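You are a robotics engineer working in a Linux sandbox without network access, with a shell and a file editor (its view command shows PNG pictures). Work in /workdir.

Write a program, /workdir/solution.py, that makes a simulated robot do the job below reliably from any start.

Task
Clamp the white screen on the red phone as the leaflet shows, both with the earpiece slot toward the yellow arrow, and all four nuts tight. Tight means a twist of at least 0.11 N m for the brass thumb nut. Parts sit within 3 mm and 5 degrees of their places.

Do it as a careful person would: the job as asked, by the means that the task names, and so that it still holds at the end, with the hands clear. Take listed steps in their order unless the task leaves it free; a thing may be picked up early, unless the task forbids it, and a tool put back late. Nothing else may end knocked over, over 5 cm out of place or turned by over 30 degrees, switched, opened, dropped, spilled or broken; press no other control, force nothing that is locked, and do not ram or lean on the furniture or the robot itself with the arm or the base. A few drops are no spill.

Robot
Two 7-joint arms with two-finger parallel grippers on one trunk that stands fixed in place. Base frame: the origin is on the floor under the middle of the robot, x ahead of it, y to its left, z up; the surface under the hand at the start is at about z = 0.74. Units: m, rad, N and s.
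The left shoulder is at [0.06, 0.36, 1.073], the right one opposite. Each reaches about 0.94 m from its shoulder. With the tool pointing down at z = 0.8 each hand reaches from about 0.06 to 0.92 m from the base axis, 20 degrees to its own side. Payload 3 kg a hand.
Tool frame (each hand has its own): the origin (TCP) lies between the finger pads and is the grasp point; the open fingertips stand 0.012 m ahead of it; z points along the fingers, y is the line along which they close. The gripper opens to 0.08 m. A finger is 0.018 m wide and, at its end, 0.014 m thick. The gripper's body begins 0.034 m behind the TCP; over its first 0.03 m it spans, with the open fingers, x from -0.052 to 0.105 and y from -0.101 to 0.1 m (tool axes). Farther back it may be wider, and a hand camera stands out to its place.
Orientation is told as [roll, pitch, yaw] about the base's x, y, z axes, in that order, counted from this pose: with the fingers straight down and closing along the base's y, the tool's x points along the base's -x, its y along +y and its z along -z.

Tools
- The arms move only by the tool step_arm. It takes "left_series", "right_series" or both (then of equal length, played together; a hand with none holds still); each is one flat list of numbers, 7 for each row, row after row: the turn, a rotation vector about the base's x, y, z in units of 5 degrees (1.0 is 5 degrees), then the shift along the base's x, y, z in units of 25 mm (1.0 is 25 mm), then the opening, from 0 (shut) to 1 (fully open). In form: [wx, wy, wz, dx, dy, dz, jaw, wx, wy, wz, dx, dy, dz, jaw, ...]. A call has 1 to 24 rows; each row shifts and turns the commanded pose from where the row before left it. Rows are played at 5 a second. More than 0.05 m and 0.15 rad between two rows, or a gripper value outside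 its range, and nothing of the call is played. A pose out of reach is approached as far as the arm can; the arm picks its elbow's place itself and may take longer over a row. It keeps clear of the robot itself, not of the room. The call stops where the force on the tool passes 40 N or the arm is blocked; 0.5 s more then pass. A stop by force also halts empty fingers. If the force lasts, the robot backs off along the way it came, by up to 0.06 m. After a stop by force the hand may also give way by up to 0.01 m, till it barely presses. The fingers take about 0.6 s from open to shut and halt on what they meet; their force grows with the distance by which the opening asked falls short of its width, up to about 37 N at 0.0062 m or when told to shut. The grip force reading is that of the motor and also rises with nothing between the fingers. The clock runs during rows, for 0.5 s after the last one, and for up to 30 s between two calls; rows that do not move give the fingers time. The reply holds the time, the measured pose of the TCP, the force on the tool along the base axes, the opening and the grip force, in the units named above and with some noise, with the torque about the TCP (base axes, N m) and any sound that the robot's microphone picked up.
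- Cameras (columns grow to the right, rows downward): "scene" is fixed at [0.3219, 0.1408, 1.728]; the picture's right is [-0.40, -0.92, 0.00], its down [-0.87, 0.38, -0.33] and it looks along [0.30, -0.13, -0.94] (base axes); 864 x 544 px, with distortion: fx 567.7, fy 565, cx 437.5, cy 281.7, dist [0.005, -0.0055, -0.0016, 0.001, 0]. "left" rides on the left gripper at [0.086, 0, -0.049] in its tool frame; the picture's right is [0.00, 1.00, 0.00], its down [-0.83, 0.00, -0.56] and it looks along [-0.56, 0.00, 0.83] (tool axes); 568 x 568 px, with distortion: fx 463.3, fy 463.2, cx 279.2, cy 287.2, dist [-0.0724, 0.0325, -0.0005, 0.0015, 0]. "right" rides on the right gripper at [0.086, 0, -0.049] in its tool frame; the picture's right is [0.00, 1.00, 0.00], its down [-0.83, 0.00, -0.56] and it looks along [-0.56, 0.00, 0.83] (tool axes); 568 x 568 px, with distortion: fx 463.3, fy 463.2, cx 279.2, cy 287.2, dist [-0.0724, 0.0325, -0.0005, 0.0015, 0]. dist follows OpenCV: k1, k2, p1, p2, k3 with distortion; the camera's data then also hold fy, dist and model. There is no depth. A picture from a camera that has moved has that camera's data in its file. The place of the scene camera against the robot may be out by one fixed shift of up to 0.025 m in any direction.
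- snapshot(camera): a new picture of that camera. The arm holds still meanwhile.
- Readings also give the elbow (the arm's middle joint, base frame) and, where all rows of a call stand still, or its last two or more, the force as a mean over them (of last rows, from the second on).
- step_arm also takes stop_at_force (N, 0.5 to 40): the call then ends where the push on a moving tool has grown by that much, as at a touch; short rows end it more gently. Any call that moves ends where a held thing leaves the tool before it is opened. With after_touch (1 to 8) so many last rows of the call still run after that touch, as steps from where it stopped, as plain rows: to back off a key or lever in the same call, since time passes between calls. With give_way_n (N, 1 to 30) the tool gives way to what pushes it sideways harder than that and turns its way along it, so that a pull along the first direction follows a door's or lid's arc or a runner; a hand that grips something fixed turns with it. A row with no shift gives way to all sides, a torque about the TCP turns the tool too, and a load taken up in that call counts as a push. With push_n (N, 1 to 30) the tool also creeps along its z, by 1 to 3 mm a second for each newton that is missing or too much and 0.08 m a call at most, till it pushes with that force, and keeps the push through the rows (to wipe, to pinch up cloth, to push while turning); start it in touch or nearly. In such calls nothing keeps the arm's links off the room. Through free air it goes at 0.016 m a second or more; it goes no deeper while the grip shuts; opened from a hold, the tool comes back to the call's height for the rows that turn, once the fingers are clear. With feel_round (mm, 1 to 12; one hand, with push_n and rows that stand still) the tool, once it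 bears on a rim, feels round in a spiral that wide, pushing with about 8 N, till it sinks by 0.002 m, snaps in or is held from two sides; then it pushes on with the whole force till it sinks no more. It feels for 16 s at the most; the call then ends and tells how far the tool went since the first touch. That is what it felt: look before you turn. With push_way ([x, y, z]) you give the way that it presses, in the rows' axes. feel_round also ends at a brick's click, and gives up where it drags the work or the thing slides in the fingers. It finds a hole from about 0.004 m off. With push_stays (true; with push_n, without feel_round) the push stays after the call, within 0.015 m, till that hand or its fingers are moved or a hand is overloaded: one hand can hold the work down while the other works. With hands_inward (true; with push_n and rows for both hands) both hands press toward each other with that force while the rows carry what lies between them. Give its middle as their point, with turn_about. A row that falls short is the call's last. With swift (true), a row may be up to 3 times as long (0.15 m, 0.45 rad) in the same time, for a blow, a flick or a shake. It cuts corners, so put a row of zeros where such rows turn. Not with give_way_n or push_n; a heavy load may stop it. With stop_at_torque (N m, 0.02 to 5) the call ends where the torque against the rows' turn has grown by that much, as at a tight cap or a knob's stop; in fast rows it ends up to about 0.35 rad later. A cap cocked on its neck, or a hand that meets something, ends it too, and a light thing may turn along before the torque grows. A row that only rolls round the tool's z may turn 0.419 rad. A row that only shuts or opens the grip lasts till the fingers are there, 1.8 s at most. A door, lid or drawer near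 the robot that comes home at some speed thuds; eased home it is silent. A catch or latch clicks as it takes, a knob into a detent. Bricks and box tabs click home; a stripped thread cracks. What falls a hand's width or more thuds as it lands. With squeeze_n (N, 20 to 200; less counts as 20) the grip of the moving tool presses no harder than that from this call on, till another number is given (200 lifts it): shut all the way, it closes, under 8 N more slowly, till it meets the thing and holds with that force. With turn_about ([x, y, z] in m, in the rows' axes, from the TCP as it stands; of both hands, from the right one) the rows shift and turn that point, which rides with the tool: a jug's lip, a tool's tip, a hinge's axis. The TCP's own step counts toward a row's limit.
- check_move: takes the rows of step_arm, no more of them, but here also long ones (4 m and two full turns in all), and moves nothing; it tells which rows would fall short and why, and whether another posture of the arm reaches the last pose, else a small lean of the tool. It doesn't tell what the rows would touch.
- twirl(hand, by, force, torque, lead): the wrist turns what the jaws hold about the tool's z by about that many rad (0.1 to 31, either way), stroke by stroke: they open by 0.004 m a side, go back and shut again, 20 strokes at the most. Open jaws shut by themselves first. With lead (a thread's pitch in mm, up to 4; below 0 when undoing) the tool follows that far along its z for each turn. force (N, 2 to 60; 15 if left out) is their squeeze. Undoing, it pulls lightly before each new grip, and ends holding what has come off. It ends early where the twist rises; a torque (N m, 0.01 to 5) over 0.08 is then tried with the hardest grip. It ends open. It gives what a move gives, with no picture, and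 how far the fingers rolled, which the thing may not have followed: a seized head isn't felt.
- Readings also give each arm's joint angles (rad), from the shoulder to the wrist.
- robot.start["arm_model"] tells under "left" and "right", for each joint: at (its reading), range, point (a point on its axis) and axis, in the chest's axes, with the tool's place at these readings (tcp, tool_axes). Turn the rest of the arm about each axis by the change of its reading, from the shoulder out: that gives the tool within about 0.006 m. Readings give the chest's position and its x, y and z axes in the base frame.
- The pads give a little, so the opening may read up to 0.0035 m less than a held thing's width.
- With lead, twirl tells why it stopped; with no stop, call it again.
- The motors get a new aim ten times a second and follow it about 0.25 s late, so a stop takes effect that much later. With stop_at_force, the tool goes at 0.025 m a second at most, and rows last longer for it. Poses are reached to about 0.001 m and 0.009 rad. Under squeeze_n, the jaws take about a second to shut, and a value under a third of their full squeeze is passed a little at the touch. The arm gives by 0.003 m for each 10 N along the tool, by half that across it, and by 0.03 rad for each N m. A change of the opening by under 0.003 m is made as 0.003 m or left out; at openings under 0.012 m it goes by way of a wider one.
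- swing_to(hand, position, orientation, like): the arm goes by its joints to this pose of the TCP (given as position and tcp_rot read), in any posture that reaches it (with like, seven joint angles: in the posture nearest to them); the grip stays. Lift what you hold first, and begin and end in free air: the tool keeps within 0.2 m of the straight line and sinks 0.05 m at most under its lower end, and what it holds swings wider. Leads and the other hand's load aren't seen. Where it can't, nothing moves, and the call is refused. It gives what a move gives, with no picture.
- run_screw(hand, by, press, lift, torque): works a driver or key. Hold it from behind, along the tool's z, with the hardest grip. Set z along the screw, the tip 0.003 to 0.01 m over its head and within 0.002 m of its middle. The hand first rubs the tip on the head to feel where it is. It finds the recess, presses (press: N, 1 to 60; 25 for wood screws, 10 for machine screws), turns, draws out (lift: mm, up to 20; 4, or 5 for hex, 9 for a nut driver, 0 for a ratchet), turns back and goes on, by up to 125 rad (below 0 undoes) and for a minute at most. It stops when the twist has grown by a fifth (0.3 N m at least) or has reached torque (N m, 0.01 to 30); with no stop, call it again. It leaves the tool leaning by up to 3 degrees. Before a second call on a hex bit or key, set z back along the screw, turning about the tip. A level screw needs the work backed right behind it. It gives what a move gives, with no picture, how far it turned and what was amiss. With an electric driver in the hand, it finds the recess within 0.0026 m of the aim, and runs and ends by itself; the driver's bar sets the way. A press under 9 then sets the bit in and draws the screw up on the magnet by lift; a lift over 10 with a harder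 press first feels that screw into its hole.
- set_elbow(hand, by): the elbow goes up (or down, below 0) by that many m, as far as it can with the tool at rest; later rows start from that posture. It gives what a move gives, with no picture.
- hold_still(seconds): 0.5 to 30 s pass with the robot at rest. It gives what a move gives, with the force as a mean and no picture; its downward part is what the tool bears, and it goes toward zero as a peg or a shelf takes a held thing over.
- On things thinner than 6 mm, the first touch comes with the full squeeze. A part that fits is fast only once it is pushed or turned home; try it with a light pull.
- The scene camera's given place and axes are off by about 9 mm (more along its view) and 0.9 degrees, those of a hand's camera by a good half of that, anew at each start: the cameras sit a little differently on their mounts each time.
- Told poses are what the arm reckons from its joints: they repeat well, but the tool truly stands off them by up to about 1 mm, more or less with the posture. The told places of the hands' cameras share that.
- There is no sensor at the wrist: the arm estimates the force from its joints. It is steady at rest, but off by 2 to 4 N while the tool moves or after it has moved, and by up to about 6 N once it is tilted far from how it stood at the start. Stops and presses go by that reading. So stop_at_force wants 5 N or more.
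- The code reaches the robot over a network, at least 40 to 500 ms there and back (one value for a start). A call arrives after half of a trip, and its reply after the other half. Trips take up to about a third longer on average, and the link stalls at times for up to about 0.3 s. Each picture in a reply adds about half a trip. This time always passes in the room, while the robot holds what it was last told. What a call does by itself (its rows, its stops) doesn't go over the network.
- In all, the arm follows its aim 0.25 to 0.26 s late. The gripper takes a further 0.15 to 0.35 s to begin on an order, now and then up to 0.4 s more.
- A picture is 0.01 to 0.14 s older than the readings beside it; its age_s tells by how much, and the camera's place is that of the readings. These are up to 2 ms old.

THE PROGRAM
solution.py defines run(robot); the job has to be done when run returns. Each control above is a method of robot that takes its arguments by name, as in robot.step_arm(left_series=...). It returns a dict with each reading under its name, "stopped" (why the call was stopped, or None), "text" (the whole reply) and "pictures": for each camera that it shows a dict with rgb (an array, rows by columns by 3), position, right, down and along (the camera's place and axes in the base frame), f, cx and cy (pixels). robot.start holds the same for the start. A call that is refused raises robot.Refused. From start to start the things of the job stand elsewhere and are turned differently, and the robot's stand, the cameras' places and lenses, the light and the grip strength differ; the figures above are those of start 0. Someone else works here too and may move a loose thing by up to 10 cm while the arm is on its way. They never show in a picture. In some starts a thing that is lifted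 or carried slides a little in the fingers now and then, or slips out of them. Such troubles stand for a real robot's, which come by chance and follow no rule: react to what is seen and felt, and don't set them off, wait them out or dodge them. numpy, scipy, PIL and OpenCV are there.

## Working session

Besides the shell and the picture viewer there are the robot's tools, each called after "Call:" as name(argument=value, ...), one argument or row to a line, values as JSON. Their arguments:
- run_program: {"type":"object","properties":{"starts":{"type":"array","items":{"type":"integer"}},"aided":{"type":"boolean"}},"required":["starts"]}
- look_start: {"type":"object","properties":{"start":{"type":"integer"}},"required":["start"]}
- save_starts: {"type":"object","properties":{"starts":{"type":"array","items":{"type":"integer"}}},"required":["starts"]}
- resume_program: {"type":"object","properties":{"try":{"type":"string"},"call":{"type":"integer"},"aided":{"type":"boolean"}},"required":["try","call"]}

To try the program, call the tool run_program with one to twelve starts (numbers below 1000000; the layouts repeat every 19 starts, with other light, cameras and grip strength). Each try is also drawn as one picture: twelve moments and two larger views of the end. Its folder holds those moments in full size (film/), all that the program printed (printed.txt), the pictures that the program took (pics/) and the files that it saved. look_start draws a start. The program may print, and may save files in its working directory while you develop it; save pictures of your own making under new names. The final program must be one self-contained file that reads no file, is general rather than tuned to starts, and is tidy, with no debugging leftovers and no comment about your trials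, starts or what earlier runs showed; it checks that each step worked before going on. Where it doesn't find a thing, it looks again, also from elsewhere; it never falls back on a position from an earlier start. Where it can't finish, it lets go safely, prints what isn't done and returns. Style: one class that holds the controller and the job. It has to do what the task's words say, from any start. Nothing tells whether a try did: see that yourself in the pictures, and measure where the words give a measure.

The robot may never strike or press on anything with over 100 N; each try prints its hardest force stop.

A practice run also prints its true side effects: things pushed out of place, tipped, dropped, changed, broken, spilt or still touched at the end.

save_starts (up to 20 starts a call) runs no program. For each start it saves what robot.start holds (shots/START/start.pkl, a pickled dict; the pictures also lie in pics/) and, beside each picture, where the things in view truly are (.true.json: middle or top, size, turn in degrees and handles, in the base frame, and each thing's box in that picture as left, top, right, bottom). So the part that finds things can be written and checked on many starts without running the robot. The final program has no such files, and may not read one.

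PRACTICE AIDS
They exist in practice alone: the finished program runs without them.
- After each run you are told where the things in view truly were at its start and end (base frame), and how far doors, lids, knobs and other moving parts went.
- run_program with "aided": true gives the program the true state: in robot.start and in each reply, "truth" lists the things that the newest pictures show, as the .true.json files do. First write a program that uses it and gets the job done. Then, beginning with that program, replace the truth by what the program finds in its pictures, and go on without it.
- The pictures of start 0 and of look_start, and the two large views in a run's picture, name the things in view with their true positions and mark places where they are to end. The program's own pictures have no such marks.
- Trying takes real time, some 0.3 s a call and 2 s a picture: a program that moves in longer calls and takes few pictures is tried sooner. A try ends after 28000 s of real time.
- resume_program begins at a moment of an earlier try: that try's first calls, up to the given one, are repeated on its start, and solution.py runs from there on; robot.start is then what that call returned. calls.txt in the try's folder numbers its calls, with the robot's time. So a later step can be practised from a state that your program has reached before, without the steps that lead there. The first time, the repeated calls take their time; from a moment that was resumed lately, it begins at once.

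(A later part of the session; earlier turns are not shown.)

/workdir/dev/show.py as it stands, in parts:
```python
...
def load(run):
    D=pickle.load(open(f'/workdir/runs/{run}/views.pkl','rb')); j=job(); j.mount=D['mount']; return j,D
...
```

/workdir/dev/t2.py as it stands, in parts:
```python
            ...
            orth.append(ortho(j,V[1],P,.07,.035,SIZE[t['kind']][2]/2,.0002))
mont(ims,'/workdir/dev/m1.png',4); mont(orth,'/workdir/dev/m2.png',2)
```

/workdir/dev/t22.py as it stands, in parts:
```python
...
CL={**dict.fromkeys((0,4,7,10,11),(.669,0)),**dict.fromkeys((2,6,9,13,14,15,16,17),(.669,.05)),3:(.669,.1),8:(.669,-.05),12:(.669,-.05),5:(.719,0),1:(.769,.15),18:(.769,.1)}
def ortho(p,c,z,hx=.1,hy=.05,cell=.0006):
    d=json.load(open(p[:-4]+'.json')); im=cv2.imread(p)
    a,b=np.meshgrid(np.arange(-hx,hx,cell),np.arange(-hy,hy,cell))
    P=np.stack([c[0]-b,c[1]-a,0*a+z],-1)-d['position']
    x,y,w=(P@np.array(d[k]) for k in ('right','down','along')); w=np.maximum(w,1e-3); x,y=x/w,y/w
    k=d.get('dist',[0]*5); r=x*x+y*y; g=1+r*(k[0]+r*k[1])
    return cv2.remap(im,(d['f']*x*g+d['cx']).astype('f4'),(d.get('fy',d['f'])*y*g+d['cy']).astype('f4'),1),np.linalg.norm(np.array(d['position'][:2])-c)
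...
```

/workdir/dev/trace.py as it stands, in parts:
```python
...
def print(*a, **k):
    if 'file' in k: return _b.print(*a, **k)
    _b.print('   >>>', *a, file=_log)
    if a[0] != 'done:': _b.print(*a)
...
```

Call:
run_program(
  starts=[312,313,314,315,316,317,318,322,324,325,326,327],
)

```text
start 312: the program ran to its end; ended at 1857 s after 595 calls; force stops 0; side effects: none; picture: runs/036_start312/film.png
truly, at the start (base frame, m): green rubber pad middle [0.659, 0.155, 0.756], turned -90.0 degrees; red phone body middle [0.559, -0.255, 0.758], turned -90.0 degrees; white phone screen middle [0.559, 0.155, 0.756], turned -90.0 degrees; orange rubber pad middle [0.659, -0.255, 0.756], turned -90.0 degrees; aluminium pressure plate middle [0.759, 0.155, 0.758], turned -90.0 degrees; black clamp bar middle [0.77, -0.14, 0.75], turned 24.0 degrees; black clamp bar middle [0.787, -0.309, 0.75], turned 117.0 degrees; brass thumb nut middle [0.68, 0.253, 0.753], turned 72.0 degrees; brass thumb nut middle [0.768, 0.006, 0.753], turned -113.0 degrees; brass thumb nut middle [0.468, -0.066, 0.747], turned -115.0 degrees; brass thumb nut middle [0.765, -0.244, 0.753], turned -160.0 degrees; blue screen clamp middle [0.669, -0.05, 0.777], turned -90.0 degrees; grey work board middle [0.759, -0.05, 0.747], turned -90.0 degrees; black barrel plug middle [0.458, -0.554, 0.745], turned -90.0 degrees; leaflet middle [0.918, -0.05, 0.879], turned -90.0 degrees
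truly, at the end (base frame, m): green rubber pad middle [0.669, -0.05, 0.762], turned -90.0 degrees; red phone body middle [0.669, -0.05, 0.769], turned -90.0 degrees; white phone screen middle [0.669, -0.049, 0.773], turned -90.0 degrees; orange rubber pad middle [0.669, -0.049, 0.777], turned -90.0 degrees; aluminium pressure plate middle [0.669, -0.049, 0.784], turned -90.0 degrees; black clamp bar middle [0.669, -0.086, 0.792], turned -89.0 degrees; black clamp bar middle [0.668, -0.014, 0.792], turned 90.0 degrees; brass thumb nut middle [0.627, -0.086, 0.804], turned 104.0 degrees; brass thumb nut middle [0.71, -0.014, 0.804], turned -127.0 degrees; brass thumb nut middle [0.711, -0.086, 0.804], turned -169.0 degrees; brass thumb nut middle [0.626, -0.014, 0.804], turned 149.0 degrees; black barrel plug middle [0.458, -0.606, 0.745], turned -90.0 degrees; black barrel plug middle [0.458, -0.554, 0.745], turned -90.0 degrees; black lead middle [0.352, -0.58, 0.742]; blue slim plug middle [0.457, -0.67, 0.744], turned -90.0 degrees; blue lead middle [0.353, -0.696, 0.742]
done: finding the clamp and the parts
done: freeing the nuts
done: fitting the green pad
done: fitting the phone
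done: fitting the screen
done: fitting the orange pad
the plate does not go into its seat
done: fitting the plate
the bar slipped out
the fingers did not close on the bar
done: fitting the bars
done: fitting the nuts
done: tightening the nuts

start 313: the program ran to its end; ended at 1636 s after 466 calls; force stops 0; side effects: none; picture: runs/036_start313/film.png
truly, at the start (base frame, m): green rubber pad middle [0.659, 0.255, 0.756], turned -90.0 degrees; red phone body middle [0.559, -0.155, 0.758], turned -90.0 degrees; white phone screen middle [0.559, 0.255, 0.756], turned -90.0 degrees; orange rubber pad middle [0.659, -0.155, 0.756], turned -90.0 degrees; aluminium pressure plate middle [0.759, 0.255, 0.758], turned -90.0 degrees; black clamp bar middle [0.761, -0.125, 0.75], turned -90.0 degrees; black clamp bar middle [0.775, -0.28, 0.75], turned -144.0 degrees; brass thumb nut middle [0.501, 0.045, 0.753], turned 49.0 degrees; brass thumb nut middle [0.761, 0.123, 0.753], turned 107.0 degrees; brass thumb nut middle [0.754, 0.058, 0.753], turned 161.0 degrees; brass thumb nut middle [0.524, -0.008, 0.753], turned -91.0 degrees; blue screen clamp middle [0.669, 0.05, 0.777], turned -90.0 degrees; grey work board middle [0.759, 0.05, 0.747], turned -90.0 degrees; leaflet middle [0.918, 0.05, 0.879], turned -90.0 degrees
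truly, at the end (base frame, m): green rubber pad middle [0.669, 0.051, 0.762], turned -90.0 degrees; red phone body middle [0.669, 0.051, 0.769], turned -90.0 degrees; orange rubber pad middle [0.669, 0.051, 0.777], turned -90.0 degrees; aluminium pressure plate middle [0.669, 0.051, 0.784], turned -89.0 degrees; black clamp bar middle [0.668, 0.087, 0.792], turned -90.0 degrees; black clamp bar middle [0.67, 0.015, 0.792], turned -90.0 degrees; brass thumb nut middle [0.626, 0.087, 0.804], turned -37.0 degrees; brass thumb nut middle [0.71, 0.087, 0.804], turned 103.0 degrees; brass thumb nut middle [0.627, 0.015, 0.804], turned -38.0 degrees; brass thumb nut middle [0.711, 0.015, 0.804], turned -168.0 degrees; blue wide plug middle [0.458, -0.622, 0.744], turned -90.0 degrees; blue slim plug middle [0.457, -0.57, 0.744], turned -90.0 degrees; blue lead middle [0.353, -0.596, 0.742]; red slim plug middle [0.457, -0.686, 0.744], turned -90.0 degrees; black barrel plug middle [0.458, -0.506, 0.745], turned -90.0 degrees; red lead middle [0.352, -0.712, 0.742]
done: finding the clamp and the parts
done: freeing the nuts
done: fitting the green pad
done: fitting the phone
done: fitting the screen
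done: fitting the orange pad
done: fitting the plate
done: fitting the bars
done: fitting the nuts
done: tightening the nuts

start 314: the program ran to its end; ended at 1757 s after 538 calls; force stops 0; side effects: none; picture: runs/036_start314/film.png
truly, at the start (base frame, m): green rubber pad middle [0.659, 0.205, 0.756], turned -90.0 degrees; red phone body middle [0.559, -0.205, 0.758], turned -90.0 degrees; white phone screen middle [0.559, 0.205, 0.756], turned -90.0 degrees; orange rubber pad middle [0.659, -0.205, 0.756], turned -90.0 degrees; aluminium pressure plate middle [0.759, 0.205, 0.758], turned -90.0 degrees; black clamp bar middle [0.761, -0.175, 0.75], turned -90.0 degrees; black clamp bar middle [0.758, -0.288, 0.75], turned -127.0 degrees; brass thumb nut middle [0.557, 0.023, 0.753], turned -76.0 degrees; brass thumb nut middle [0.492, -0.05, 0.75], turned -29.0 degrees; brass thumb nut middle [0.419, -0.018, 0.747], turned -171.0 degrees; brass thumb nut middle [0.786, 0.062, 0.753], turned -49.0 degrees; blue screen clamp middle [0.669, 0.0, 0.777], turned -90.0 degrees; grey work board middle [0.759, 0.0, 0.747], turned -90.0 degrees; leaflet middle [0.918, 0.0, 0.879], turned -90.0 degrees
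truly, at the end (base frame, m): green rubber pad middle [0.669, -0.001, 0.762], turned -90.0 degrees; red phone body middle [0.669, -0.001, 0.769], turned -90.0 degrees; orange rubber pad middle [0.668, 0.0, 0.777], turned -90.0 degrees; aluminium pressure plate middle [0.668, 0.0, 0.784], turned -90.0 degrees; black clamp bar middle [0.667, 0.036, 0.792], turned -90.0 degrees; black clamp bar middle [0.667, -0.037, 0.792], turned -89.0 degrees; brass thumb nut middle [0.626, -0.036, 0.804], turned -81.0 degrees; brass thumb nut middle [0.71, -0.037, 0.804], turned 142.0 degrees; brass thumb nut middle [0.626, 0.036, 0.804], turned 95.0 degrees; brass thumb nut middle [0.71, 0.035, 0.804], turned -133.0 degrees; blue slim plug middle [0.457, -0.62, 0.744], turned -90.0 degrees; black barrel plug middle [0.458, -0.556, 0.745], turned -90.0 degrees; blue wide plug middle [0.458, -0.672, 0.744], turned -90.0 degrees; blue lead middle [0.352, -0.646, 0.742]; black barrel plug middle [0.458, -0.504, 0.745], turned -90.0 degrees; black lead middle [0.352, -0.53, 0.742]
done: finding the clamp and the parts
done: freeing the nuts
done: fitting the green pad
done: fitting the phone
done: fitting the screen
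done: fitting the orange pad
done: fitting the plate
done: fitting the bars
the fingers did not close on the nut
done: fitting the nuts
done: tightening the nuts

start 315: the program ran to its end; ended at 1657 s after 476 calls; force stops 0; side effects: none; picture: runs/036_start315/film.png
truly, at the start (base frame, m): green rubber pad middle [0.659, 0.205, 0.756], turned -90.0 degrees; red phone body middle [0.559, -0.205, 0.758], turned -90.0 degrees; white phone screen middle [0.559, 0.205, 0.756], turned -90.0 degrees; orange rubber pad middle [0.659, -0.205, 0.756], turned -90.0 degrees; aluminium pressure plate middle [0.759, 0.205, 0.758], turned -90.0 degrees; black clamp bar middle [0.722, -0.309, 0.75], turned 86.0 degrees; black clamp bar middle [0.748, -0.219, 0.75], turned 37.0 degrees; brass thumb nut middle [0.519, -0.041, 0.753], turned -36.0 degrees; brass thumb nut middle [0.575, 0.085, 0.753], turned -113.0 degrees; brass thumb nut middle [0.77, -0.038, 0.753], turned 159.0 degrees; brass thumb nut middle [0.493, -0.26, 0.751], turned -108.0 degrees; blue screen clamp middle [0.669, 0.0, 0.777], turned -90.0 degrees; black barrel plug middle [0.458, -0.504, 0.745], turned -90.0 degrees; grey work board middle [0.759, 0.0, 0.747], turned -90.0 degrees; leaflet middle [0.918, 0.0, 0.879], turned -90.0 degrees
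truly, at the end (base frame, m): green rubber pad middle [0.668, 0.0, 0.762], turned -90.0 degrees; red phone body middle [0.669, 0.0, 0.769], turned -90.0 degrees; orange rubber pad middle [0.669, 0.0, 0.777], turned -90.0 degrees; aluminium pressure plate middle [0.669, 0.0, 0.784], turned -90.0 degrees; black clamp bar middle [0.669, 0.035, 0.792], turned 90.0 degrees; black clamp bar middle [0.668, -0.036, 0.792], turned 91.0 degrees; brass thumb nut middle [0.711, -0.036, 0.804], turned -114.0 degrees; brass thumb nut middle [0.627, -0.036, 0.804], turned -127.0 degrees; brass thumb nut middle [0.711, 0.036, 0.804], turned -170.0 degrees; brass thumb nut middle [0.627, 0.036, 0.804], turned 77.0 degrees; blue slim plug middle [0.457, -0.62, 0.744], turned -90.0 degrees; black barrel plug middle [0.458, -0.556, 0.745], turned -90.0 degrees; blue wide plug middle [0.458, -0.672, 0.744], turned -90.0 degrees; blue lead middle [0.353, -0.646, 0.742]; black barrel plug middle [0.458, -0.504, 0.745], turned -90.0 degrees; black lead middle [0.352, -0.53, 0.742]
done: finding the clamp and the parts
done: freeing the nuts
done: fitting the green pad
done: fitting the phone
done: fitting the screen
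done: fitting the orange pad
done: fitting the plate
done: fitting the bars
done: fitting the nuts
done: tightening the nuts

start 316: the program ran to its end; ended at 1731 s after 482 calls; force stops 0; side effects: none; picture: runs/036_start316/film.png
truly, at the start (base frame, m): green rubber pad middle [0.659, 0.155, 0.756], turned -90.0 degrees; red phone body middle [0.559, -0.255, 0.758], turned -90.0 degrees; white phone screen middle [0.559, 0.155, 0.756], turned -90.0 degrees; orange rubber pad middle [0.659, -0.255, 0.756], turned -90.0 degrees; aluminium pressure plate middle [0.759, 0.155, 0.758], turned -90.0 degrees; black clamp bar middle [0.761, -0.225, 0.75], turned -90.0 degrees; black clamp bar middle [0.777, -0.331, 0.75], turned -113.0 degrees; brass thumb nut middle [0.569, 0.064, 0.753], turned 5.0 degrees; brass thumb nut middle [0.758, -0.001, 0.753], turned 156.0 degrees; brass thumb nut middle [0.576, -0.025, 0.753], turned -111.0 degrees; brass thumb nut middle [0.579, -0.36, 0.753], turned -129.0 degrees; blue screen clamp middle [0.669, -0.05, 0.777], turned -90.0 degrees; black lead middle [0.352, -0.58, 0.742]; grey work board middle [0.759, -0.05, 0.747], turned -90.0 degrees
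truly, at the end (base frame, m): red phone body middle [0.669, -0.05, 0.769], turned -90.0 degrees; orange rubber pad middle [0.669, -0.051, 0.777], turned -90.0 degrees; aluminium pressure plate middle [0.669, -0.05, 0.784], turned -90.0 degrees; black clamp bar middle [0.669, -0.014, 0.792], turned -90.0 degrees; black clamp bar middle [0.67, -0.086, 0.792], turned -90.0 degrees; brass thumb nut middle [0.711, -0.086, 0.804], turned -102.0 degrees; brass thumb nut middle [0.627, -0.086, 0.804], turned 144.0 degrees; brass thumb nut middle [0.711, -0.014, 0.804], turned -127.0 degrees; brass thumb nut middle [0.627, -0.014, 0.804], turned 176.0 degrees; black barrel plug middle [0.458, -0.606, 0.745], turned -90.0 degrees; black barrel plug middle [0.458, -0.554, 0.745], turned -90.0 degrees; black lead middle [0.352, -0.58, 0.742]; blue slim plug middle [0.457, -0.67, 0.744], turned -90.0 degrees; blue lead middle [0.353, -0.696, 0.742]; blue wide plug middle [0.458, -0.722, 0.744], turned -90.0 degrees; red slim plug middle [0.457, -0.786, 0.744], turned -90.0 degrees
done: finding the clamp and the parts
done: freeing the nuts
done: fitting the green pad
done: fitting the phone
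done: fitting the screen
the orange pad slipped out
done: fitting the orange pad
done: fitting the plate
done: fitting the bars
done: fitting the nuts
done: tightening the nuts

start 317: the program ran to its end; ended at 1961 s after 629 calls; force stops 0; side effects: none; picture: runs/036_start317/film.png
truly, at the start (base frame, m): green rubber pad middle [0.659, 0.255, 0.756], turned -90.0 degrees; red phone body middle [0.559, -0.155, 0.758], turned -90.0 degrees; white phone screen middle [0.559, 0.255, 0.756], turned -90.0 degrees; orange rubber pad middle [0.659, -0.155, 0.756], turned -90.0 degrees; aluminium pressure plate middle [0.759, 0.255, 0.758], turned -90.0 degrees; black clamp bar middle [0.723, -0.116, 0.75], turned -177.0 degrees; black clamp bar middle [0.489, -0.234, 0.748], turned 178.0 degrees; brass thumb nut middle [0.768, 0.158, 0.753], turned -66.0 degrees; brass thumb nut middle [0.451, 0.148, 0.747], turned 26.0 degrees; brass thumb nut middle [0.569, 0.039, 0.753], turned 11.0 degrees; brass thumb nut middle [0.769, -0.236, 0.753], turned 47.0 degrees; blue screen clamp middle [0.669, 0.05, 0.777], turned -90.0 degrees; grey work board middle [0.759, 0.05, 0.747], turned -90.0 degrees
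truly, at the end (base frame, m): green rubber pad middle [0.668, 0.05, 0.762], turned -90.0 degrees; red phone body middle [0.669, 0.05, 0.769], turned -90.0 degrees; orange rubber pad middle [0.669, 0.05, 0.777], turned -90.0 degrees; aluminium pressure plate middle [0.669, 0.05, 0.784], turned -90.0 degrees; black clamp bar middle [0.669, 0.086, 0.792], turned 90.0 degrees; black clamp bar middle [0.668, 0.014, 0.792], turned -91.0 degrees; brass thumb nut middle [0.626, 0.014, 0.804], turned -75.0 degrees; brass thumb nut middle [0.71, 0.014, 0.804], turned -79.0 degrees; brass thumb nut middle [0.71, 0.086, 0.804], turned 11.0 degrees; brass thumb nut middle [0.626, 0.086, 0.804], turned -31.0 degrees; blue wide plug middle [0.458, -0.622, 0.744], turned -90.0 degrees; blue slim plug middle [0.457, -0.57, 0.744], turned -90.0 degrees; blue lead middle [0.352, -0.596, 0.742]; red slim plug middle [0.457, -0.686, 0.744], turned -90.0 degrees; black barrel plug middle [0.458, -0.506, 0.745], turned -90.0 degrees; red lead middle [0.352, -0.712, 0.742]
done: finding the clamp and the parts
done: freeing the nuts
done: fitting the green pad
done: fitting the phone
the screen slipped out
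the screen slipped out
done: fitting the screen
done: fitting the orange pad
done: fitting the plate
done: fitting the bars
the nut slipped out
done: fitting the nuts
done: tightening the nuts

start 318: the program ran to its end; ended at 1692 s after 491 calls; force stops 0; side effects: none; picture: runs/036_start318/film.png
truly, at the start (base frame, m): green rubber pad middle [0.659, 0.255, 0.756], turned -90.0 degrees; red phone body middle [0.559, -0.155, 0.758], turned -90.0 degrees; white phone screen middle [0.559, 0.255, 0.756], turned -90.0 degrees; orange rubber pad middle [0.659, -0.155, 0.756], turned -90.0 degrees; aluminium pressure plate middle [0.759, 0.255, 0.758], turned -90.0 degrees; black clamp bar middle [0.773, -0.223, 0.75], turned -163.0 degrees; black clamp bar middle [0.488, -0.006, 0.744], turned -3.0 degrees; brass thumb nut middle [0.554, 0.134, 0.753], turned 90.0 degrees; brass thumb nut middle [0.562, 0.083, 0.753], turned 72.0 degrees; brass thumb nut middle [0.78, 0.005, 0.753], turned 116.0 degrees; brass thumb nut middle [0.543, -0.012, 0.753], turned -63.0 degrees; blue screen clamp middle [0.669, 0.05, 0.777], turned -90.0 degrees; grey work board middle [0.759, 0.05, 0.747], turned -90.0 degrees
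truly, at the end (base frame, m): green rubber pad middle [0.669, 0.05, 0.762], turned -90.0 degrees; red phone body middle [0.669, 0.049, 0.769], turned -90.0 degrees; orange rubber pad middle [0.669, 0.05, 0.777], turned -90.0 degrees; aluminium pressure plate middle [0.669, 0.05, 0.784], turned -90.0 degrees; black clamp bar middle [0.668, 0.086, 0.792], turned 91.0 degrees; black clamp bar middle [0.668, 0.015, 0.792], turned -90.0 degrees; brass thumb nut middle [0.627, 0.086, 0.804], turned 143.0 degrees; brass thumb nut middle [0.711, 0.014, 0.804], turned 103.0 degrees; brass thumb nut middle [0.711, 0.086, 0.804], turned 87.0 degrees; brass thumb nut middle [0.627, 0.014, 0.804], turned -176.0 degrees; blue wide plug middle [0.458, -0.622, 0.744], turned -90.0 degrees; blue slim plug middle [0.457, -0.57, 0.744], turned -90.0 degrees; blue lead middle [0.353, -0.596, 0.742]; red slim plug middle [0.457, -0.686, 0.744], turned -90.0 degrees; black barrel plug middle [0.458, -0.506, 0.745], turned -90.0 degrees; red lead middle [0.352, -0.712, 0.742]
done: finding the clamp and the parts
done: freeing the nuts
done: fitting the green pad
done: fitting the phone
done: fitting the screen
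done: fitting the orange pad
done: fitting the plate
done: fitting the bars
the nut slipped out
done: fitting the nuts
done: tightening the nuts

start 322: the program ran to its end; ended at 1715 s after 452 calls; force stops 0; side effects: none; picture: runs/036_start322/film.png
truly, at the start (base frame, m): green rubber pad middle [0.759, 0.305, 0.756], turned -90.0 degrees; red phone body middle [0.659, -0.105, 0.758], turned -90.0 degrees; white phone screen middle [0.659, 0.305, 0.756], turned -90.0 degrees; orange rubber pad middle [0.759, -0.105, 0.756], turned -90.0 degrees; aluminium pressure plate middle [0.859, 0.305, 0.758], turned -90.0 degrees; black clamp bar middle [0.867, -0.199, 0.75], turned -94.0 degrees; black clamp bar middle [0.862, -0.064, 0.75], turned 170.0 degrees; brass thumb nut middle [0.66, 0.139, 0.753], turned 39.0 degrees; brass thumb nut middle [0.605, 0.049, 0.753], turned -133.0 degrees; brass thumb nut middle [0.558, 0.101, 0.747], turned 62.0 degrees; brass thumb nut middle [0.602, -0.161, 0.753], turned 111.0 degrees; black barrel plug middle [0.558, -0.404, 0.745], turned -90.0 degrees; blue screen clamp middle [0.769, 0.1, 0.777], turned -90.0 degrees; black barrel plug middle [0.558, -0.456, 0.745], turned -90.0 degrees; grey work board middle [0.859, 0.1, 0.747], turned -90.0 degrees; black lead middle [0.452, -0.43, 0.742]
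truly, at the end (base frame, m): green rubber pad middle [0.762, 0.1, 0.762], turned -92.0 degrees; red phone body middle [0.763, 0.1, 0.769], turned -92.0 degrees; orange rubber pad middle [0.763, 0.1, 0.778], turned -92.0 degrees; aluminium pressure plate middle [0.762, 0.1, 0.784], turned 88.0 degrees; black clamp bar middle [0.763, 0.136, 0.792], turned -92.0 degrees; black clamp bar middle [0.76, 0.064, 0.792], turned 88.0 degrees; brass thumb nut middle [0.806, 0.134, 0.804], turned 58.0 degrees; brass thumb nut middle [0.803, 0.062, 0.804], turned -89.0 degrees; brass thumb nut middle [0.722, 0.138, 0.804], turned 108.0 degrees; brass thumb nut middle [0.719, 0.066, 0.804], turned -170.0 degrees; blue lead middle [0.453, -0.546, 0.742]; red lead middle [0.452, -0.662, 0.742]; blue wide plug middle [0.558, -0.572, 0.744], turned -90.0 degrees; red slim plug middle [0.557, -0.636, 0.744], turned -90.0 degrees; blue slim plug middle [0.557, -0.52, 0.744], turned -90.0 degrees; red wide plug middle [0.558, -0.688, 0.744], turned -90.0 degrees
done: finding the clamp and the parts
done: freeing the nuts
done: fitting the green pad
done: fitting the phone
done: fitting the screen
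done: fitting the orange pad
done: fitting the plate
done: fitting the bars
done: fitting the nuts
done: tightening the nuts

start 324: the program ran to its end; ended at 1896 s after 575 calls; force stops 0; side effects: none; picture: runs/036_start324/film.png
truly, at the start (base frame, m): green rubber pad middle [0.759, 0.355, 0.756], turned -90.0 degrees; red phone body middle [0.659, -0.055, 0.758], turned -90.0 degrees; white phone screen middle [0.659, 0.355, 0.756], turned -90.0 degrees; orange rubber pad middle [0.759, -0.055, 0.756], turned -90.0 degrees; aluminium pressure plate middle [0.859, 0.355, 0.758], turned -90.0 degrees; black clamp bar middle [0.873, -0.077, 0.75], turned 175.0 degrees; black clamp bar middle [0.818, -0.178, 0.75], turned 177.0 degrees; brass thumb nut middle [0.615, 0.105, 0.753], turned 0.0 degrees; brass thumb nut middle [0.863, 0.107, 0.753], turned 28.0 degrees; brass thumb nut middle [0.683, 0.232, 0.753], turned 41.0 degrees; brass thumb nut middle [0.58, -0.004, 0.751], turned 95.0 degrees; black barrel plug middle [0.558, -0.354, 0.745], turned -90.0 degrees; blue screen clamp middle [0.769, 0.15, 0.777], turned -90.0 degrees; black lead middle [0.452, -0.38, 0.742]
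truly, at the end (base frame, m): green rubber pad middle [0.768, 0.15, 0.762], turned -90.0 degrees; red phone body middle [0.768, 0.151, 0.769], turned -90.0 degrees; orange rubber pad middle [0.768, 0.15, 0.777], turned -90.0 degrees; aluminium pressure plate middle [0.768, 0.15, 0.784], turned -90.0 degrees; black clamp bar middle [0.767, 0.114, 0.792], turned -90.0 degrees; black clamp bar middle [0.767, 0.187, 0.792], turned -90.0 degrees; brass thumb nut middle [0.726, 0.186, 0.804], turned 48.0 degrees; brass thumb nut middle [0.81, 0.114, 0.804], turned 24.0 degrees; brass thumb nut middle [0.726, 0.114, 0.804], turned 39.0 degrees; brass thumb nut middle [0.81, 0.186, 0.804], turned 97.0 degrees; red lead middle [0.452, -0.612, 0.742]; blue lead middle [0.453, -0.496, 0.742]; red slim plug middle [0.557, -0.586, 0.744], turned -90.0 degrees; red wide plug middle [0.558, -0.638, 0.744], turned -90.0 degrees; blue wide plug middle [0.558, -0.522, 0.744], turned -90.0 degrees; white wide plug middle [0.558, -0.702, 0.744], turned -90.0 degrees
done: finding the clamp and the parts
done: freeing the nuts
done: fitting the green pad
done: fitting the phone
the screen slipped out
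done: fitting the screen
done: fitting the orange pad
the plate slipped out
done: fitting the plate
done: fitting the bars
the nut slipped out
done: fitting the nuts
done: tightening the nuts

start 325: the program ran to its end; ended at 1782 s after 558 calls; force stops 0; side effects: none; picture: runs/036_start325/film.png
truly, at the start (base frame, m): green rubber pad middle [0.659, 0.255, 0.756], turned -90.0 degrees; red phone body middle [0.559, -0.155, 0.758], turned -90.0 degrees; white phone screen middle [0.559, 0.255, 0.756], turned -90.0 degrees; orange rubber pad middle [0.659, -0.155, 0.756], turned -90.0 degrees; aluminium pressure plate middle [0.759, 0.255, 0.758], turned -90.0 degrees; black clamp bar middle [0.684, -0.274, 0.75], turned -90.0 degrees; black clamp bar middle [0.489, -0.224, 0.748], turned 12.0 degrees; brass thumb nut middle [0.773, 0.093, 0.753], turned 6.0 degrees; brass thumb nut middle [0.486, 0.042, 0.75], turned 80.0 degrees; brass thumb nut middle [0.556, 0.087, 0.753], turned -108.0 degrees; brass thumb nut middle [0.79, -0.236, 0.754], turned -140.0 degrees; blue screen clamp middle [0.669, 0.05, 0.777], turned -90.0 degrees; black barrel plug middle [0.458, -0.454, 0.745], turned -90.0 degrees; grey work board middle [0.759, 0.05, 0.747], turned -90.0 degrees; leaflet middle [0.918, 0.05, 0.879], turned -90.0 degrees; black barrel plug middle [0.458, -0.506, 0.745], turned -90.0 degrees
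truly, at the end (base frame, m): green rubber pad middle [0.668, 0.051, 0.762], turned -90.0 degrees; red phone body middle [0.669, 0.05, 0.769], turned -90.0 degrees; orange rubber pad middle [0.668, 0.05, 0.777], turned -90.0 degrees; aluminium pressure plate middle [0.669, 0.05, 0.784], turned -90.0 degrees; black clamp bar middle [0.667, 0.085, 0.792], turned -90.0 degrees; black clamp bar middle [0.667, 0.014, 0.792], turned -90.0 degrees; brass thumb nut middle [0.71, 0.086, 0.804], turned 11.0 degrees; brass thumb nut middle [0.71, 0.014, 0.804], turned -128.0 degrees; brass thumb nut middle [0.626, 0.014, 0.804], turned -127.0 degrees; brass thumb nut middle [0.626, 0.086, 0.804], turned 143.0 degrees; blue wide plug middle [0.458, -0.622, 0.744], turned -90.0 degrees; blue slim plug middle [0.457, -0.57, 0.744], turned -90.0 degrees; blue lead middle [0.353, -0.596, 0.742]; red slim plug middle [0.457, -0.686, 0.744], turned -90.0 degrees; black barrel plug middle [0.458, -0.506, 0.745], turned -90.0 degrees; red lead middle [0.352, -0.712, 0.742]
done: finding the clamp and the parts
done: freeing the nuts
done: fitting the green pad
the phone slipped out
done: fitting the phone
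done: fitting the screen
done: fitting the orange pad
done: fitting the plate
the bar slipped out
the bar is not in its seat
done: fitting the bars
done: fitting the nuts
done: tightening the nuts

start 326: the program ran to its end; ended at 1982 s after 592 calls; force stops 1, the hardest at 40 N; side effects: none; picture: runs/036_start326/film.png
truly, at the start (base frame, m): green rubber pad middle [0.659, 0.305, 0.756], turned -90.0 degrees; red phone body middle [0.559, -0.105, 0.758], turned -90.0 degrees; white phone screen middle [0.559, 0.305, 0.756], turned -90.0 degrees; orange rubber pad middle [0.659, -0.105, 0.756], turned -90.0 degrees; aluminium pressure plate middle [0.759, 0.305, 0.758], turned -90.0 degrees; black clamp bar middle [0.761, -0.075, 0.75], turned -90.0 degrees; black clamp bar middle [0.731, -0.167, 0.75], turned -23.0 degrees; brass thumb nut middle [0.753, 0.105, 0.753], turned 96.0 degrees; brass thumb nut middle [0.571, 0.159, 0.753], turned -37.0 degrees; brass thumb nut middle [0.754, 0.054, 0.753], turned -70.0 degrees; brass thumb nut middle [0.492, -0.117, 0.75], turned 151.0 degrees; blue screen clamp middle [0.669, 0.1, 0.777], turned -90.0 degrees; grey work board middle [0.759, 0.1, 0.747], turned -90.0 degrees; black lead middle [0.352, -0.43, 0.742]
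truly, at the end (base frame, m): green rubber pad middle [0.669, 0.1, 0.762], turned -90.0 degrees; red phone body middle [0.668, 0.099, 0.769], turned -90.0 degrees; orange rubber pad middle [0.668, 0.1, 0.778], turned -91.0 degrees; aluminium pressure plate middle [0.668, 0.101, 0.784], turned -90.0 degrees; black clamp bar middle [0.667, 0.065, 0.792], turned -90.0 degrees; black clamp bar middle [0.668, 0.136, 0.792], turned -90.0 degrees; brass thumb nut middle [0.71, 0.064, 0.804], turned -100.0 degrees; brass thumb nut middle [0.711, 0.136, 0.804], turned -37.0 degrees; brass thumb nut middle [0.626, 0.064, 0.804], turned -81.0 degrees; brass thumb nut middle [0.627, 0.136, 0.804], turned 141.0 degrees; blue wide plug middle [0.458, -0.572, 0.744], turned -90.0 degrees; red slim plug middle [0.457, -0.636, 0.744], turned -90.0 degrees; blue slim plug middle [0.457, -0.52, 0.744], turned -90.0 degrees; blue lead middle [0.353, -0.546, 0.742]; red wide plug middle [0.458, -0.688, 0.744], turned -90.0 degrees; red lead middle [0.352, -0.662, 0.742]
done: finding the clamp and the parts
done: freeing the nuts
done: fitting the green pad
the phone slipped out
the phone slipped out
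done: fitting the phone
the screen slipped out
done: fitting the screen
done: fitting the orange pad
done: fitting the plate
done: fitting the bars
done: fitting the nuts
done: tightening the nuts

start 327: the program ran to its end; ended at 1792 s after 490 calls; force stops 0; side effects: none; picture: runs/036_start327/film.png
truly, at the start (base frame, m): green rubber pad middle [0.659, 0.205, 0.756], turned -90.0 degrees; red phone body middle [0.559, -0.205, 0.758], turned -90.0 degrees; white phone screen middle [0.559, 0.205, 0.756], turned -90.0 degrees; orange rubber pad middle [0.659, -0.205, 0.756], turned -90.0 degrees; aluminium pressure plate middle [0.759, 0.205, 0.758], turned -90.0 degrees; black clamp bar middle [0.781, -0.074, 0.75], turned 168.0 degrees; black clamp bar middle [0.811, -0.31, 0.75], turned -144.0 degrees; brass thumb nut middle [0.416, -0.05, 0.747], turned 88.0 degrees; brass thumb nut middle [0.768, 0.045, 0.753], turned -105.0 degrees; brass thumb nut middle [0.593, 0.118, 0.753], turned -169.0 degrees; brass thumb nut middle [0.492, -0.124, 0.75], turned 145.0 degrees; blue screen clamp middle [0.669, 0.0, 0.777], turned -90.0 degrees; black barrel plug middle [0.458, -0.504, 0.745], turned -90.0 degrees; grey work board middle [0.759, 0.0, 0.747], turned -90.0 degrees
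truly, at the end (base frame, m): green rubber pad middle [0.668, 0.0, 0.762], turned -90.0 degrees; red phone body middle [0.668, 0.0, 0.769], turned -90.0 degrees; white phone screen middle [0.668, 0.0, 0.773], turned -90.0 degrees; orange rubber pad middle [0.669, 0.0, 0.777], turned -90.0 degrees; aluminium pressure plate middle [0.668, 0.0, 0.784], turned -90.0 degrees; black clamp bar middle [0.669, -0.036, 0.792], turned 90.0 degrees; black clamp bar middle [0.669, 0.035, 0.792], turned -90.0 degrees; brass thumb nut middle [0.626, 0.036, 0.804], turned -4.0 degrees; brass thumb nut middle [0.71, 0.036, 0.804], turned -121.0 degrees; brass thumb nut middle [0.626, -0.036, 0.804], turned 98.0 degrees; brass thumb nut middle [0.71, -0.036, 0.804], turned -12.0 degrees; blue slim plug middle [0.457, -0.62, 0.744], turned -90.0 degrees; black barrel plug middle [0.458, -0.556, 0.745], turned -90.0 degrees; blue wide plug middle [0.458, -0.672, 0.744], turned -90.0 degrees; blue lead middle [0.353, -0.646, 0.742]; black barrel plug middle [0.458, -0.504, 0.745], turned -90.0 degrees
done: finding the clamp and the parts
done: freeing the nuts
done: fitting the green pad
done: fitting the phone
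done: fitting the screen
done: fitting the orange pad
done: fitting the plate
done: fitting the bars
done: fitting the nuts
done: tightening the nuts
```

```bash
cd /workdir && cmp solution.py dev/solution_036.py && python3 dev/t22.py 036
```

```text
(no output)
```

View /workdir/dev/m1.png

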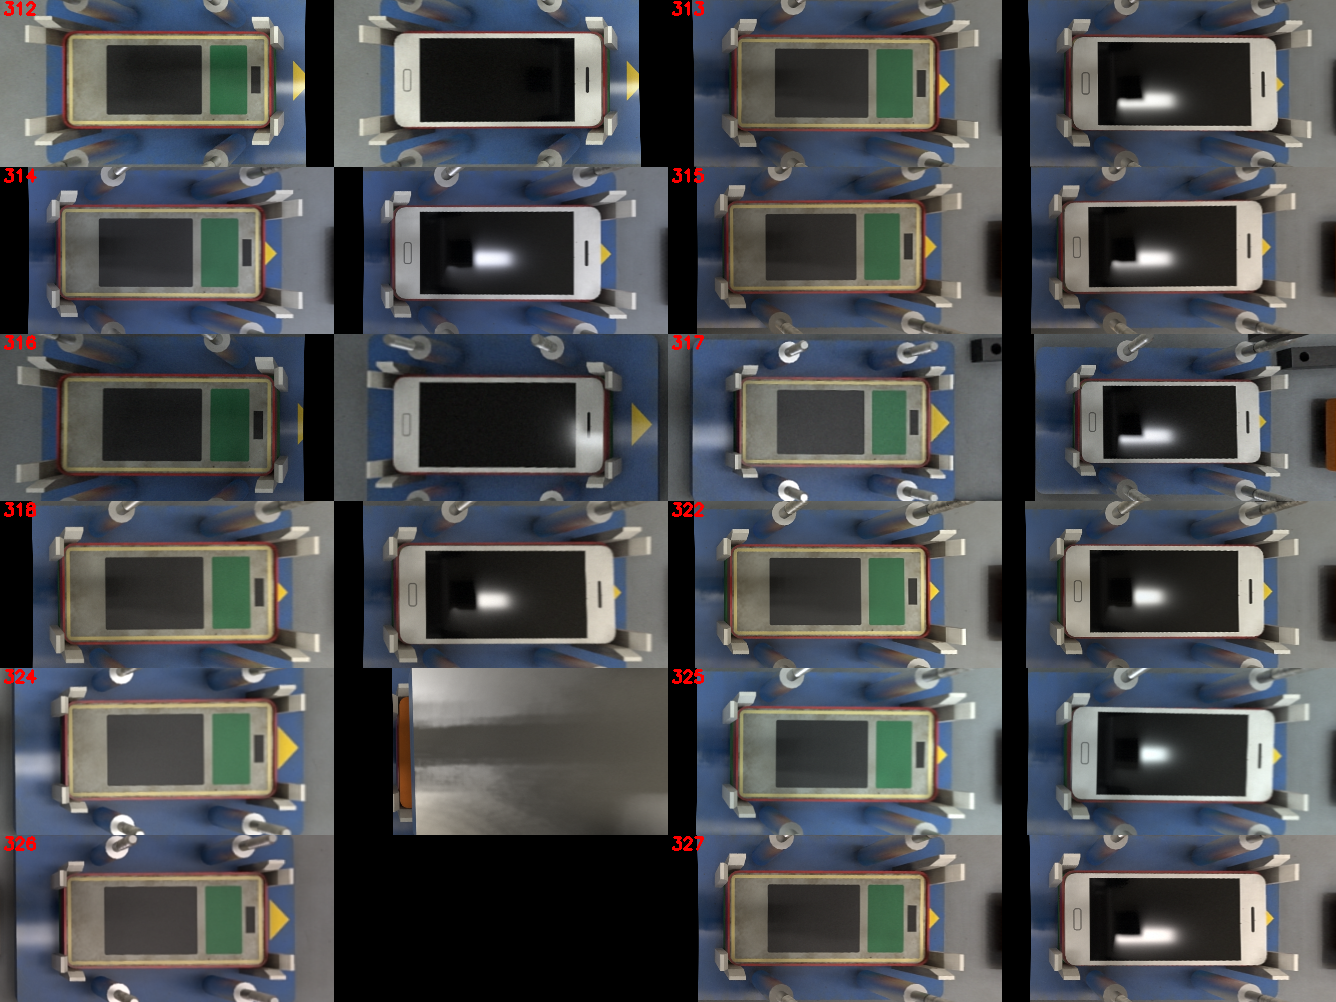

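View /workdir/runs/036_start316/film.png

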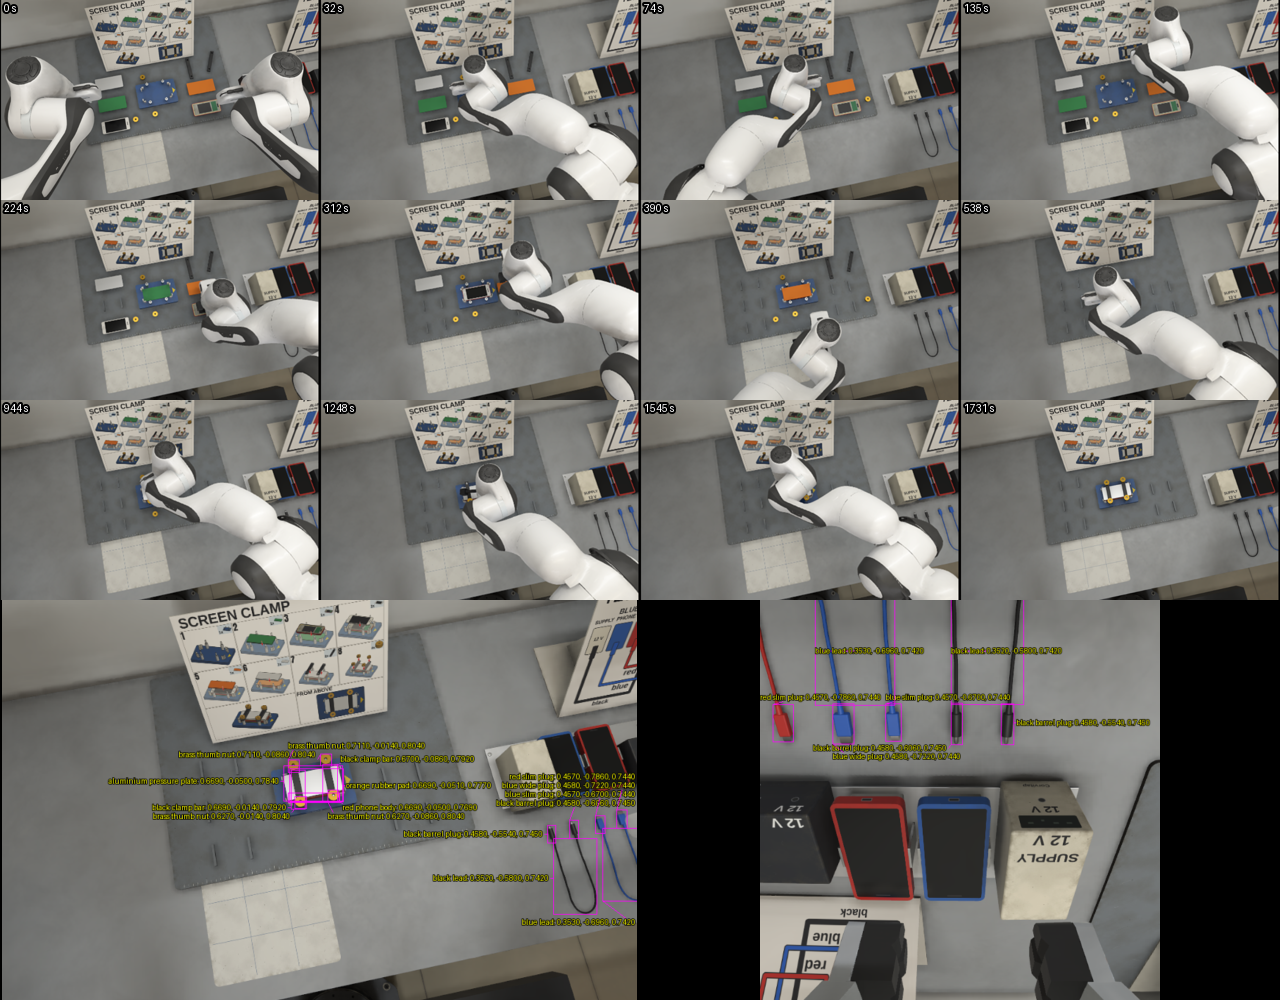

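```bash
cd /workdir && python3 - <<'E'
import re
src=open('dev/t22.py').read().split("rows=[]")[0]; exec(src)
rows=[]
for s in (324,326):
    c=np.array(CL[s%19]); L=[]; lastphone=0
    for p in sorted(glob.glob(f'runs/036_start{s}/pics/*.png')):
        if 'scene' in p: continue
        d=json.load(open(p[:-4]+'.json'))
        if np.linalg.norm(np.array(d['position'][:2])-c)>.2 or d['position'][2]<.875: continue
        o,_=ortho(p,c,.774,cell=.0008); h,w=o.shape[:2]; m=o[h//2-20:h//2+20,w//2-45:w//2+45].astype('f4')+10
        B,G,R=np.moveaxis(m,2,0); green=((G>1.2*R)&(G>1.1*B)).mean()
        if ((R>1.3*G)&(G>1.3*B)).mean()>.8: break
        if .06<green<.45: lastphone=len(L)
        cv2.putText(o,f'{s} {p[-13:-4]}',(3,12),0,.45,(0,0,255),1); L.append(o)
    L=(L[lastphone:]+[0*o]*5)[:5]; rows.append(np.hstack(L))
cv2.imwrite('dev/m2.png',np.vstack(rows))
E
```

```text
(no output)
```

View /workdir/dev/m2.png

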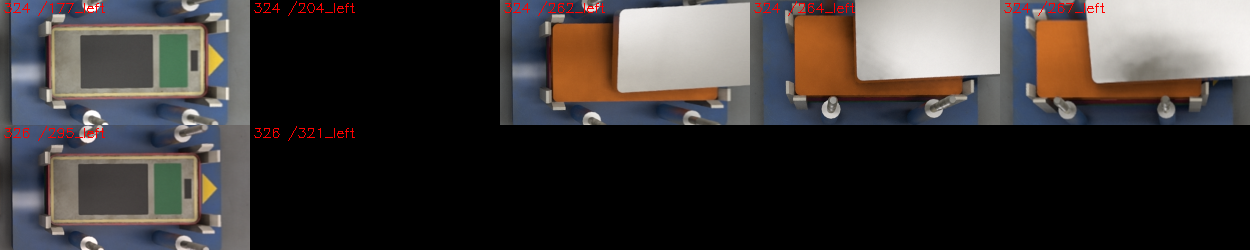

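```bash
cd /workdir && python3 - <<'E'
import glob,cv2,numpy as np
rows=[]
for s,a,b in ((324,178,232),(326,296,350)):
    P=[p for p in sorted(glob.glob(f'runs/036_start{s}/pics/*.png')) if a<=int(p.split('/')[-1][:3])<=b and 'scene' not in p]
    print(s,[p.split('/')[-1][:3] for p in P]); L=[]
    for p in P[:8]:
        o=cv2.resize(cv2.imread(p),(300,300),interpolation=cv2.INTER_AREA); cv2.putText(o,f"{s} {p.split('/')[-1][:3]}",(3,14),0,.5,(0,0,255),2); L.append(o)
    L=(L+[0*o]*8)[:8]; rows+=[np.hstack(L[:4]),np.hstack(L[4:])]
cv2.imwrite('dev/m2.png',np.vstack(rows))
E
```

```text
324 ['179', '191', '202', '204', '212', '223', '225']
326 ['297', '308', '319', '321', '332', '342', '344']
```

View /workdir/dev/m2.png

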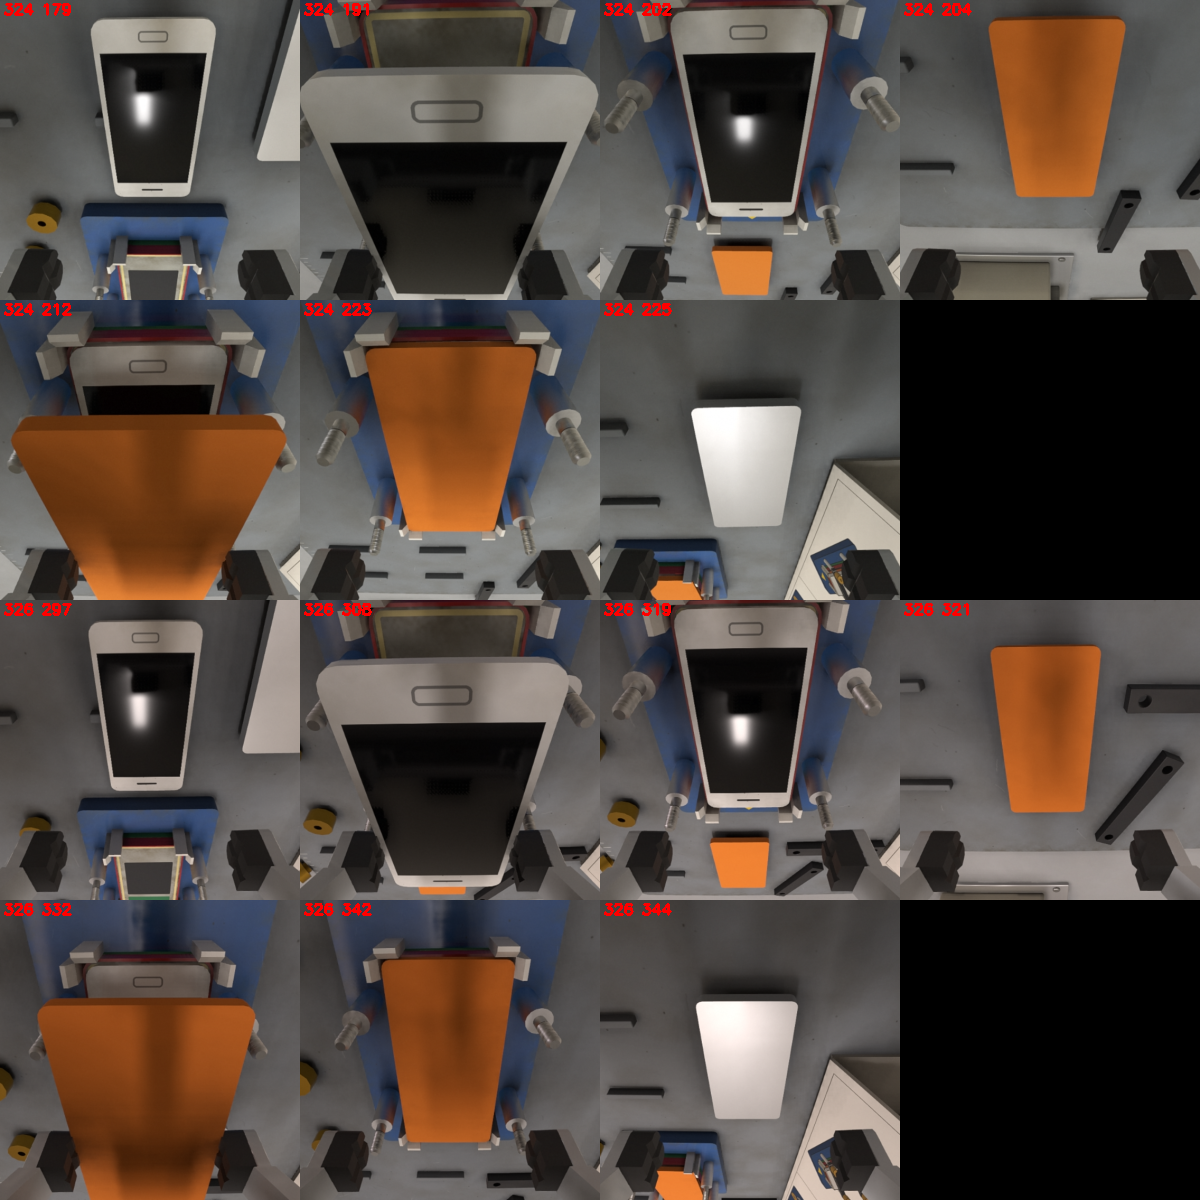

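```bash
cd /workdir && cat > solution.py <<'E'
def run(robot):
    s = robot.start
    print(s["stopped"], {k: v for k, v in s.items() if k.endswith(("t_position", "gap"))})
E
python3 - <<'E'
C=[l.split() for l in open('/workdir/runs/036_start326/calls.txt')]; t=0
for c in C[:48]:
    d=float(c[1])-t; t=float(c[1])
    print(('| %s p:'%c[0]) if c[-1]=='snapshot' else '%.1f'%d,end=' ')
E
```

```text
2.1 3.7 | 3 p: 6.3 | 5 p: 4.0 | 7 p: 3.0 | 9 p: 3.0 | 11 p: 3.6 | 13 p: 6.1 | 15 p: 5.6 3.7 1.1 3.0 3.4 5.3 | 22 p: 4.0 | 24 p: 3.0 | 26 p: 3.0 | 28 p: 2.6 | 30 p: 6.5 2.5 | 33 p: 5.6 4.1 1.2 14.1 | 38 p: 3.0 | 40 p: 4.8 | 42 p: 3.0 | 44 p: 3.6 | 46 p: 3.0 | 48 p: 
```

Call:
resume_program(
  try="036_start326",
  call=46,
)

```text
start 326: the program ran to its end; ended at 119 s after 0 calls; force stops 0; side effects: none; picture: runs/037_start326/film.png
truly, at the start (base frame, m): green rubber pad middle [0.659, 0.305, 0.756], turned -90.0 degrees; red phone body middle [0.559, -0.105, 0.758], turned -90.0 degrees; white phone screen middle [0.559, 0.305, 0.756], turned -90.0 degrees; orange rubber pad middle [0.659, -0.105, 0.756], turned -90.0 degrees; aluminium pressure plate middle [0.759, 0.305, 0.758], turned -90.0 degrees; black clamp bar middle [0.761, -0.075, 0.75], turned -90.0 degrees; black clamp bar middle [0.731, -0.167, 0.75], turned -23.0 degrees; brass thumb nut middle [0.753, 0.105, 0.753], turned 96.0 degrees; brass thumb nut middle [0.571, 0.159, 0.753], turned -37.0 degrees; brass thumb nut middle [0.754, 0.054, 0.753], turned -70.0 degrees; brass thumb nut middle [0.492, -0.117, 0.75], turned 151.0 degrees; blue screen clamp middle [0.669, 0.1, 0.777], turned -90.0 degrees; grey work board middle [0.759, 0.1, 0.747], turned -90.0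 degrees; black lead middle [0.352, -0.43, 0.742]
truly, at the end (base frame, m): green rubber pad middle [0.659, 0.305, 0.756], turned -90.0 degrees; red phone body middle [0.559, -0.105, 0.758], turned -90.0 degrees; white phone screen middle [0.559, 0.305, 0.756], turned -90.0 degrees; orange rubber pad middle [0.659, -0.105, 0.756], turned -90.0 degrees; aluminium pressure plate middle [0.759, 0.305, 0.758], turned -90.0 degrees; black clamp bar middle [0.761, -0.075, 0.75], turned -90.0 degrees; black clamp bar middle [0.731, -0.167, 0.75], turned -23.0 degrees; brass thumb nut middle [0.753, 0.105, 0.753], turned 96.0 degrees; brass thumb nut middle [0.571, 0.159, 0.753], turned -37.0 degrees; brass thumb nut middle [0.754, 0.054, 0.753], turned -70.0 degrees; brass thumb nut middle [0.492, -0.117, 0.75], turned 151.0 degrees; blue screen clamp middle [0.669, 0.1, 0.777], turned -90.0 degrees; grey work board middle [0.759, 0.1, 0.747], turned -90.0 degrees; leaflet middle [0.918, 0.1, 0.879], turned -90.0 degrees; black barrel plug middle [0.458, -0.404, 0.745], turned -90.0 degrees; black barrel plug middle [0.458, -0.456, 0.745], turned -90.0 degrees
None {'left_position': [0.4197, 0.5993, 1.0201], 'left_finger_gap': 0.0201, 'right_position': [0.6705, -0.127, 0.8907], 'right_finger_gap': 0.0799}
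```

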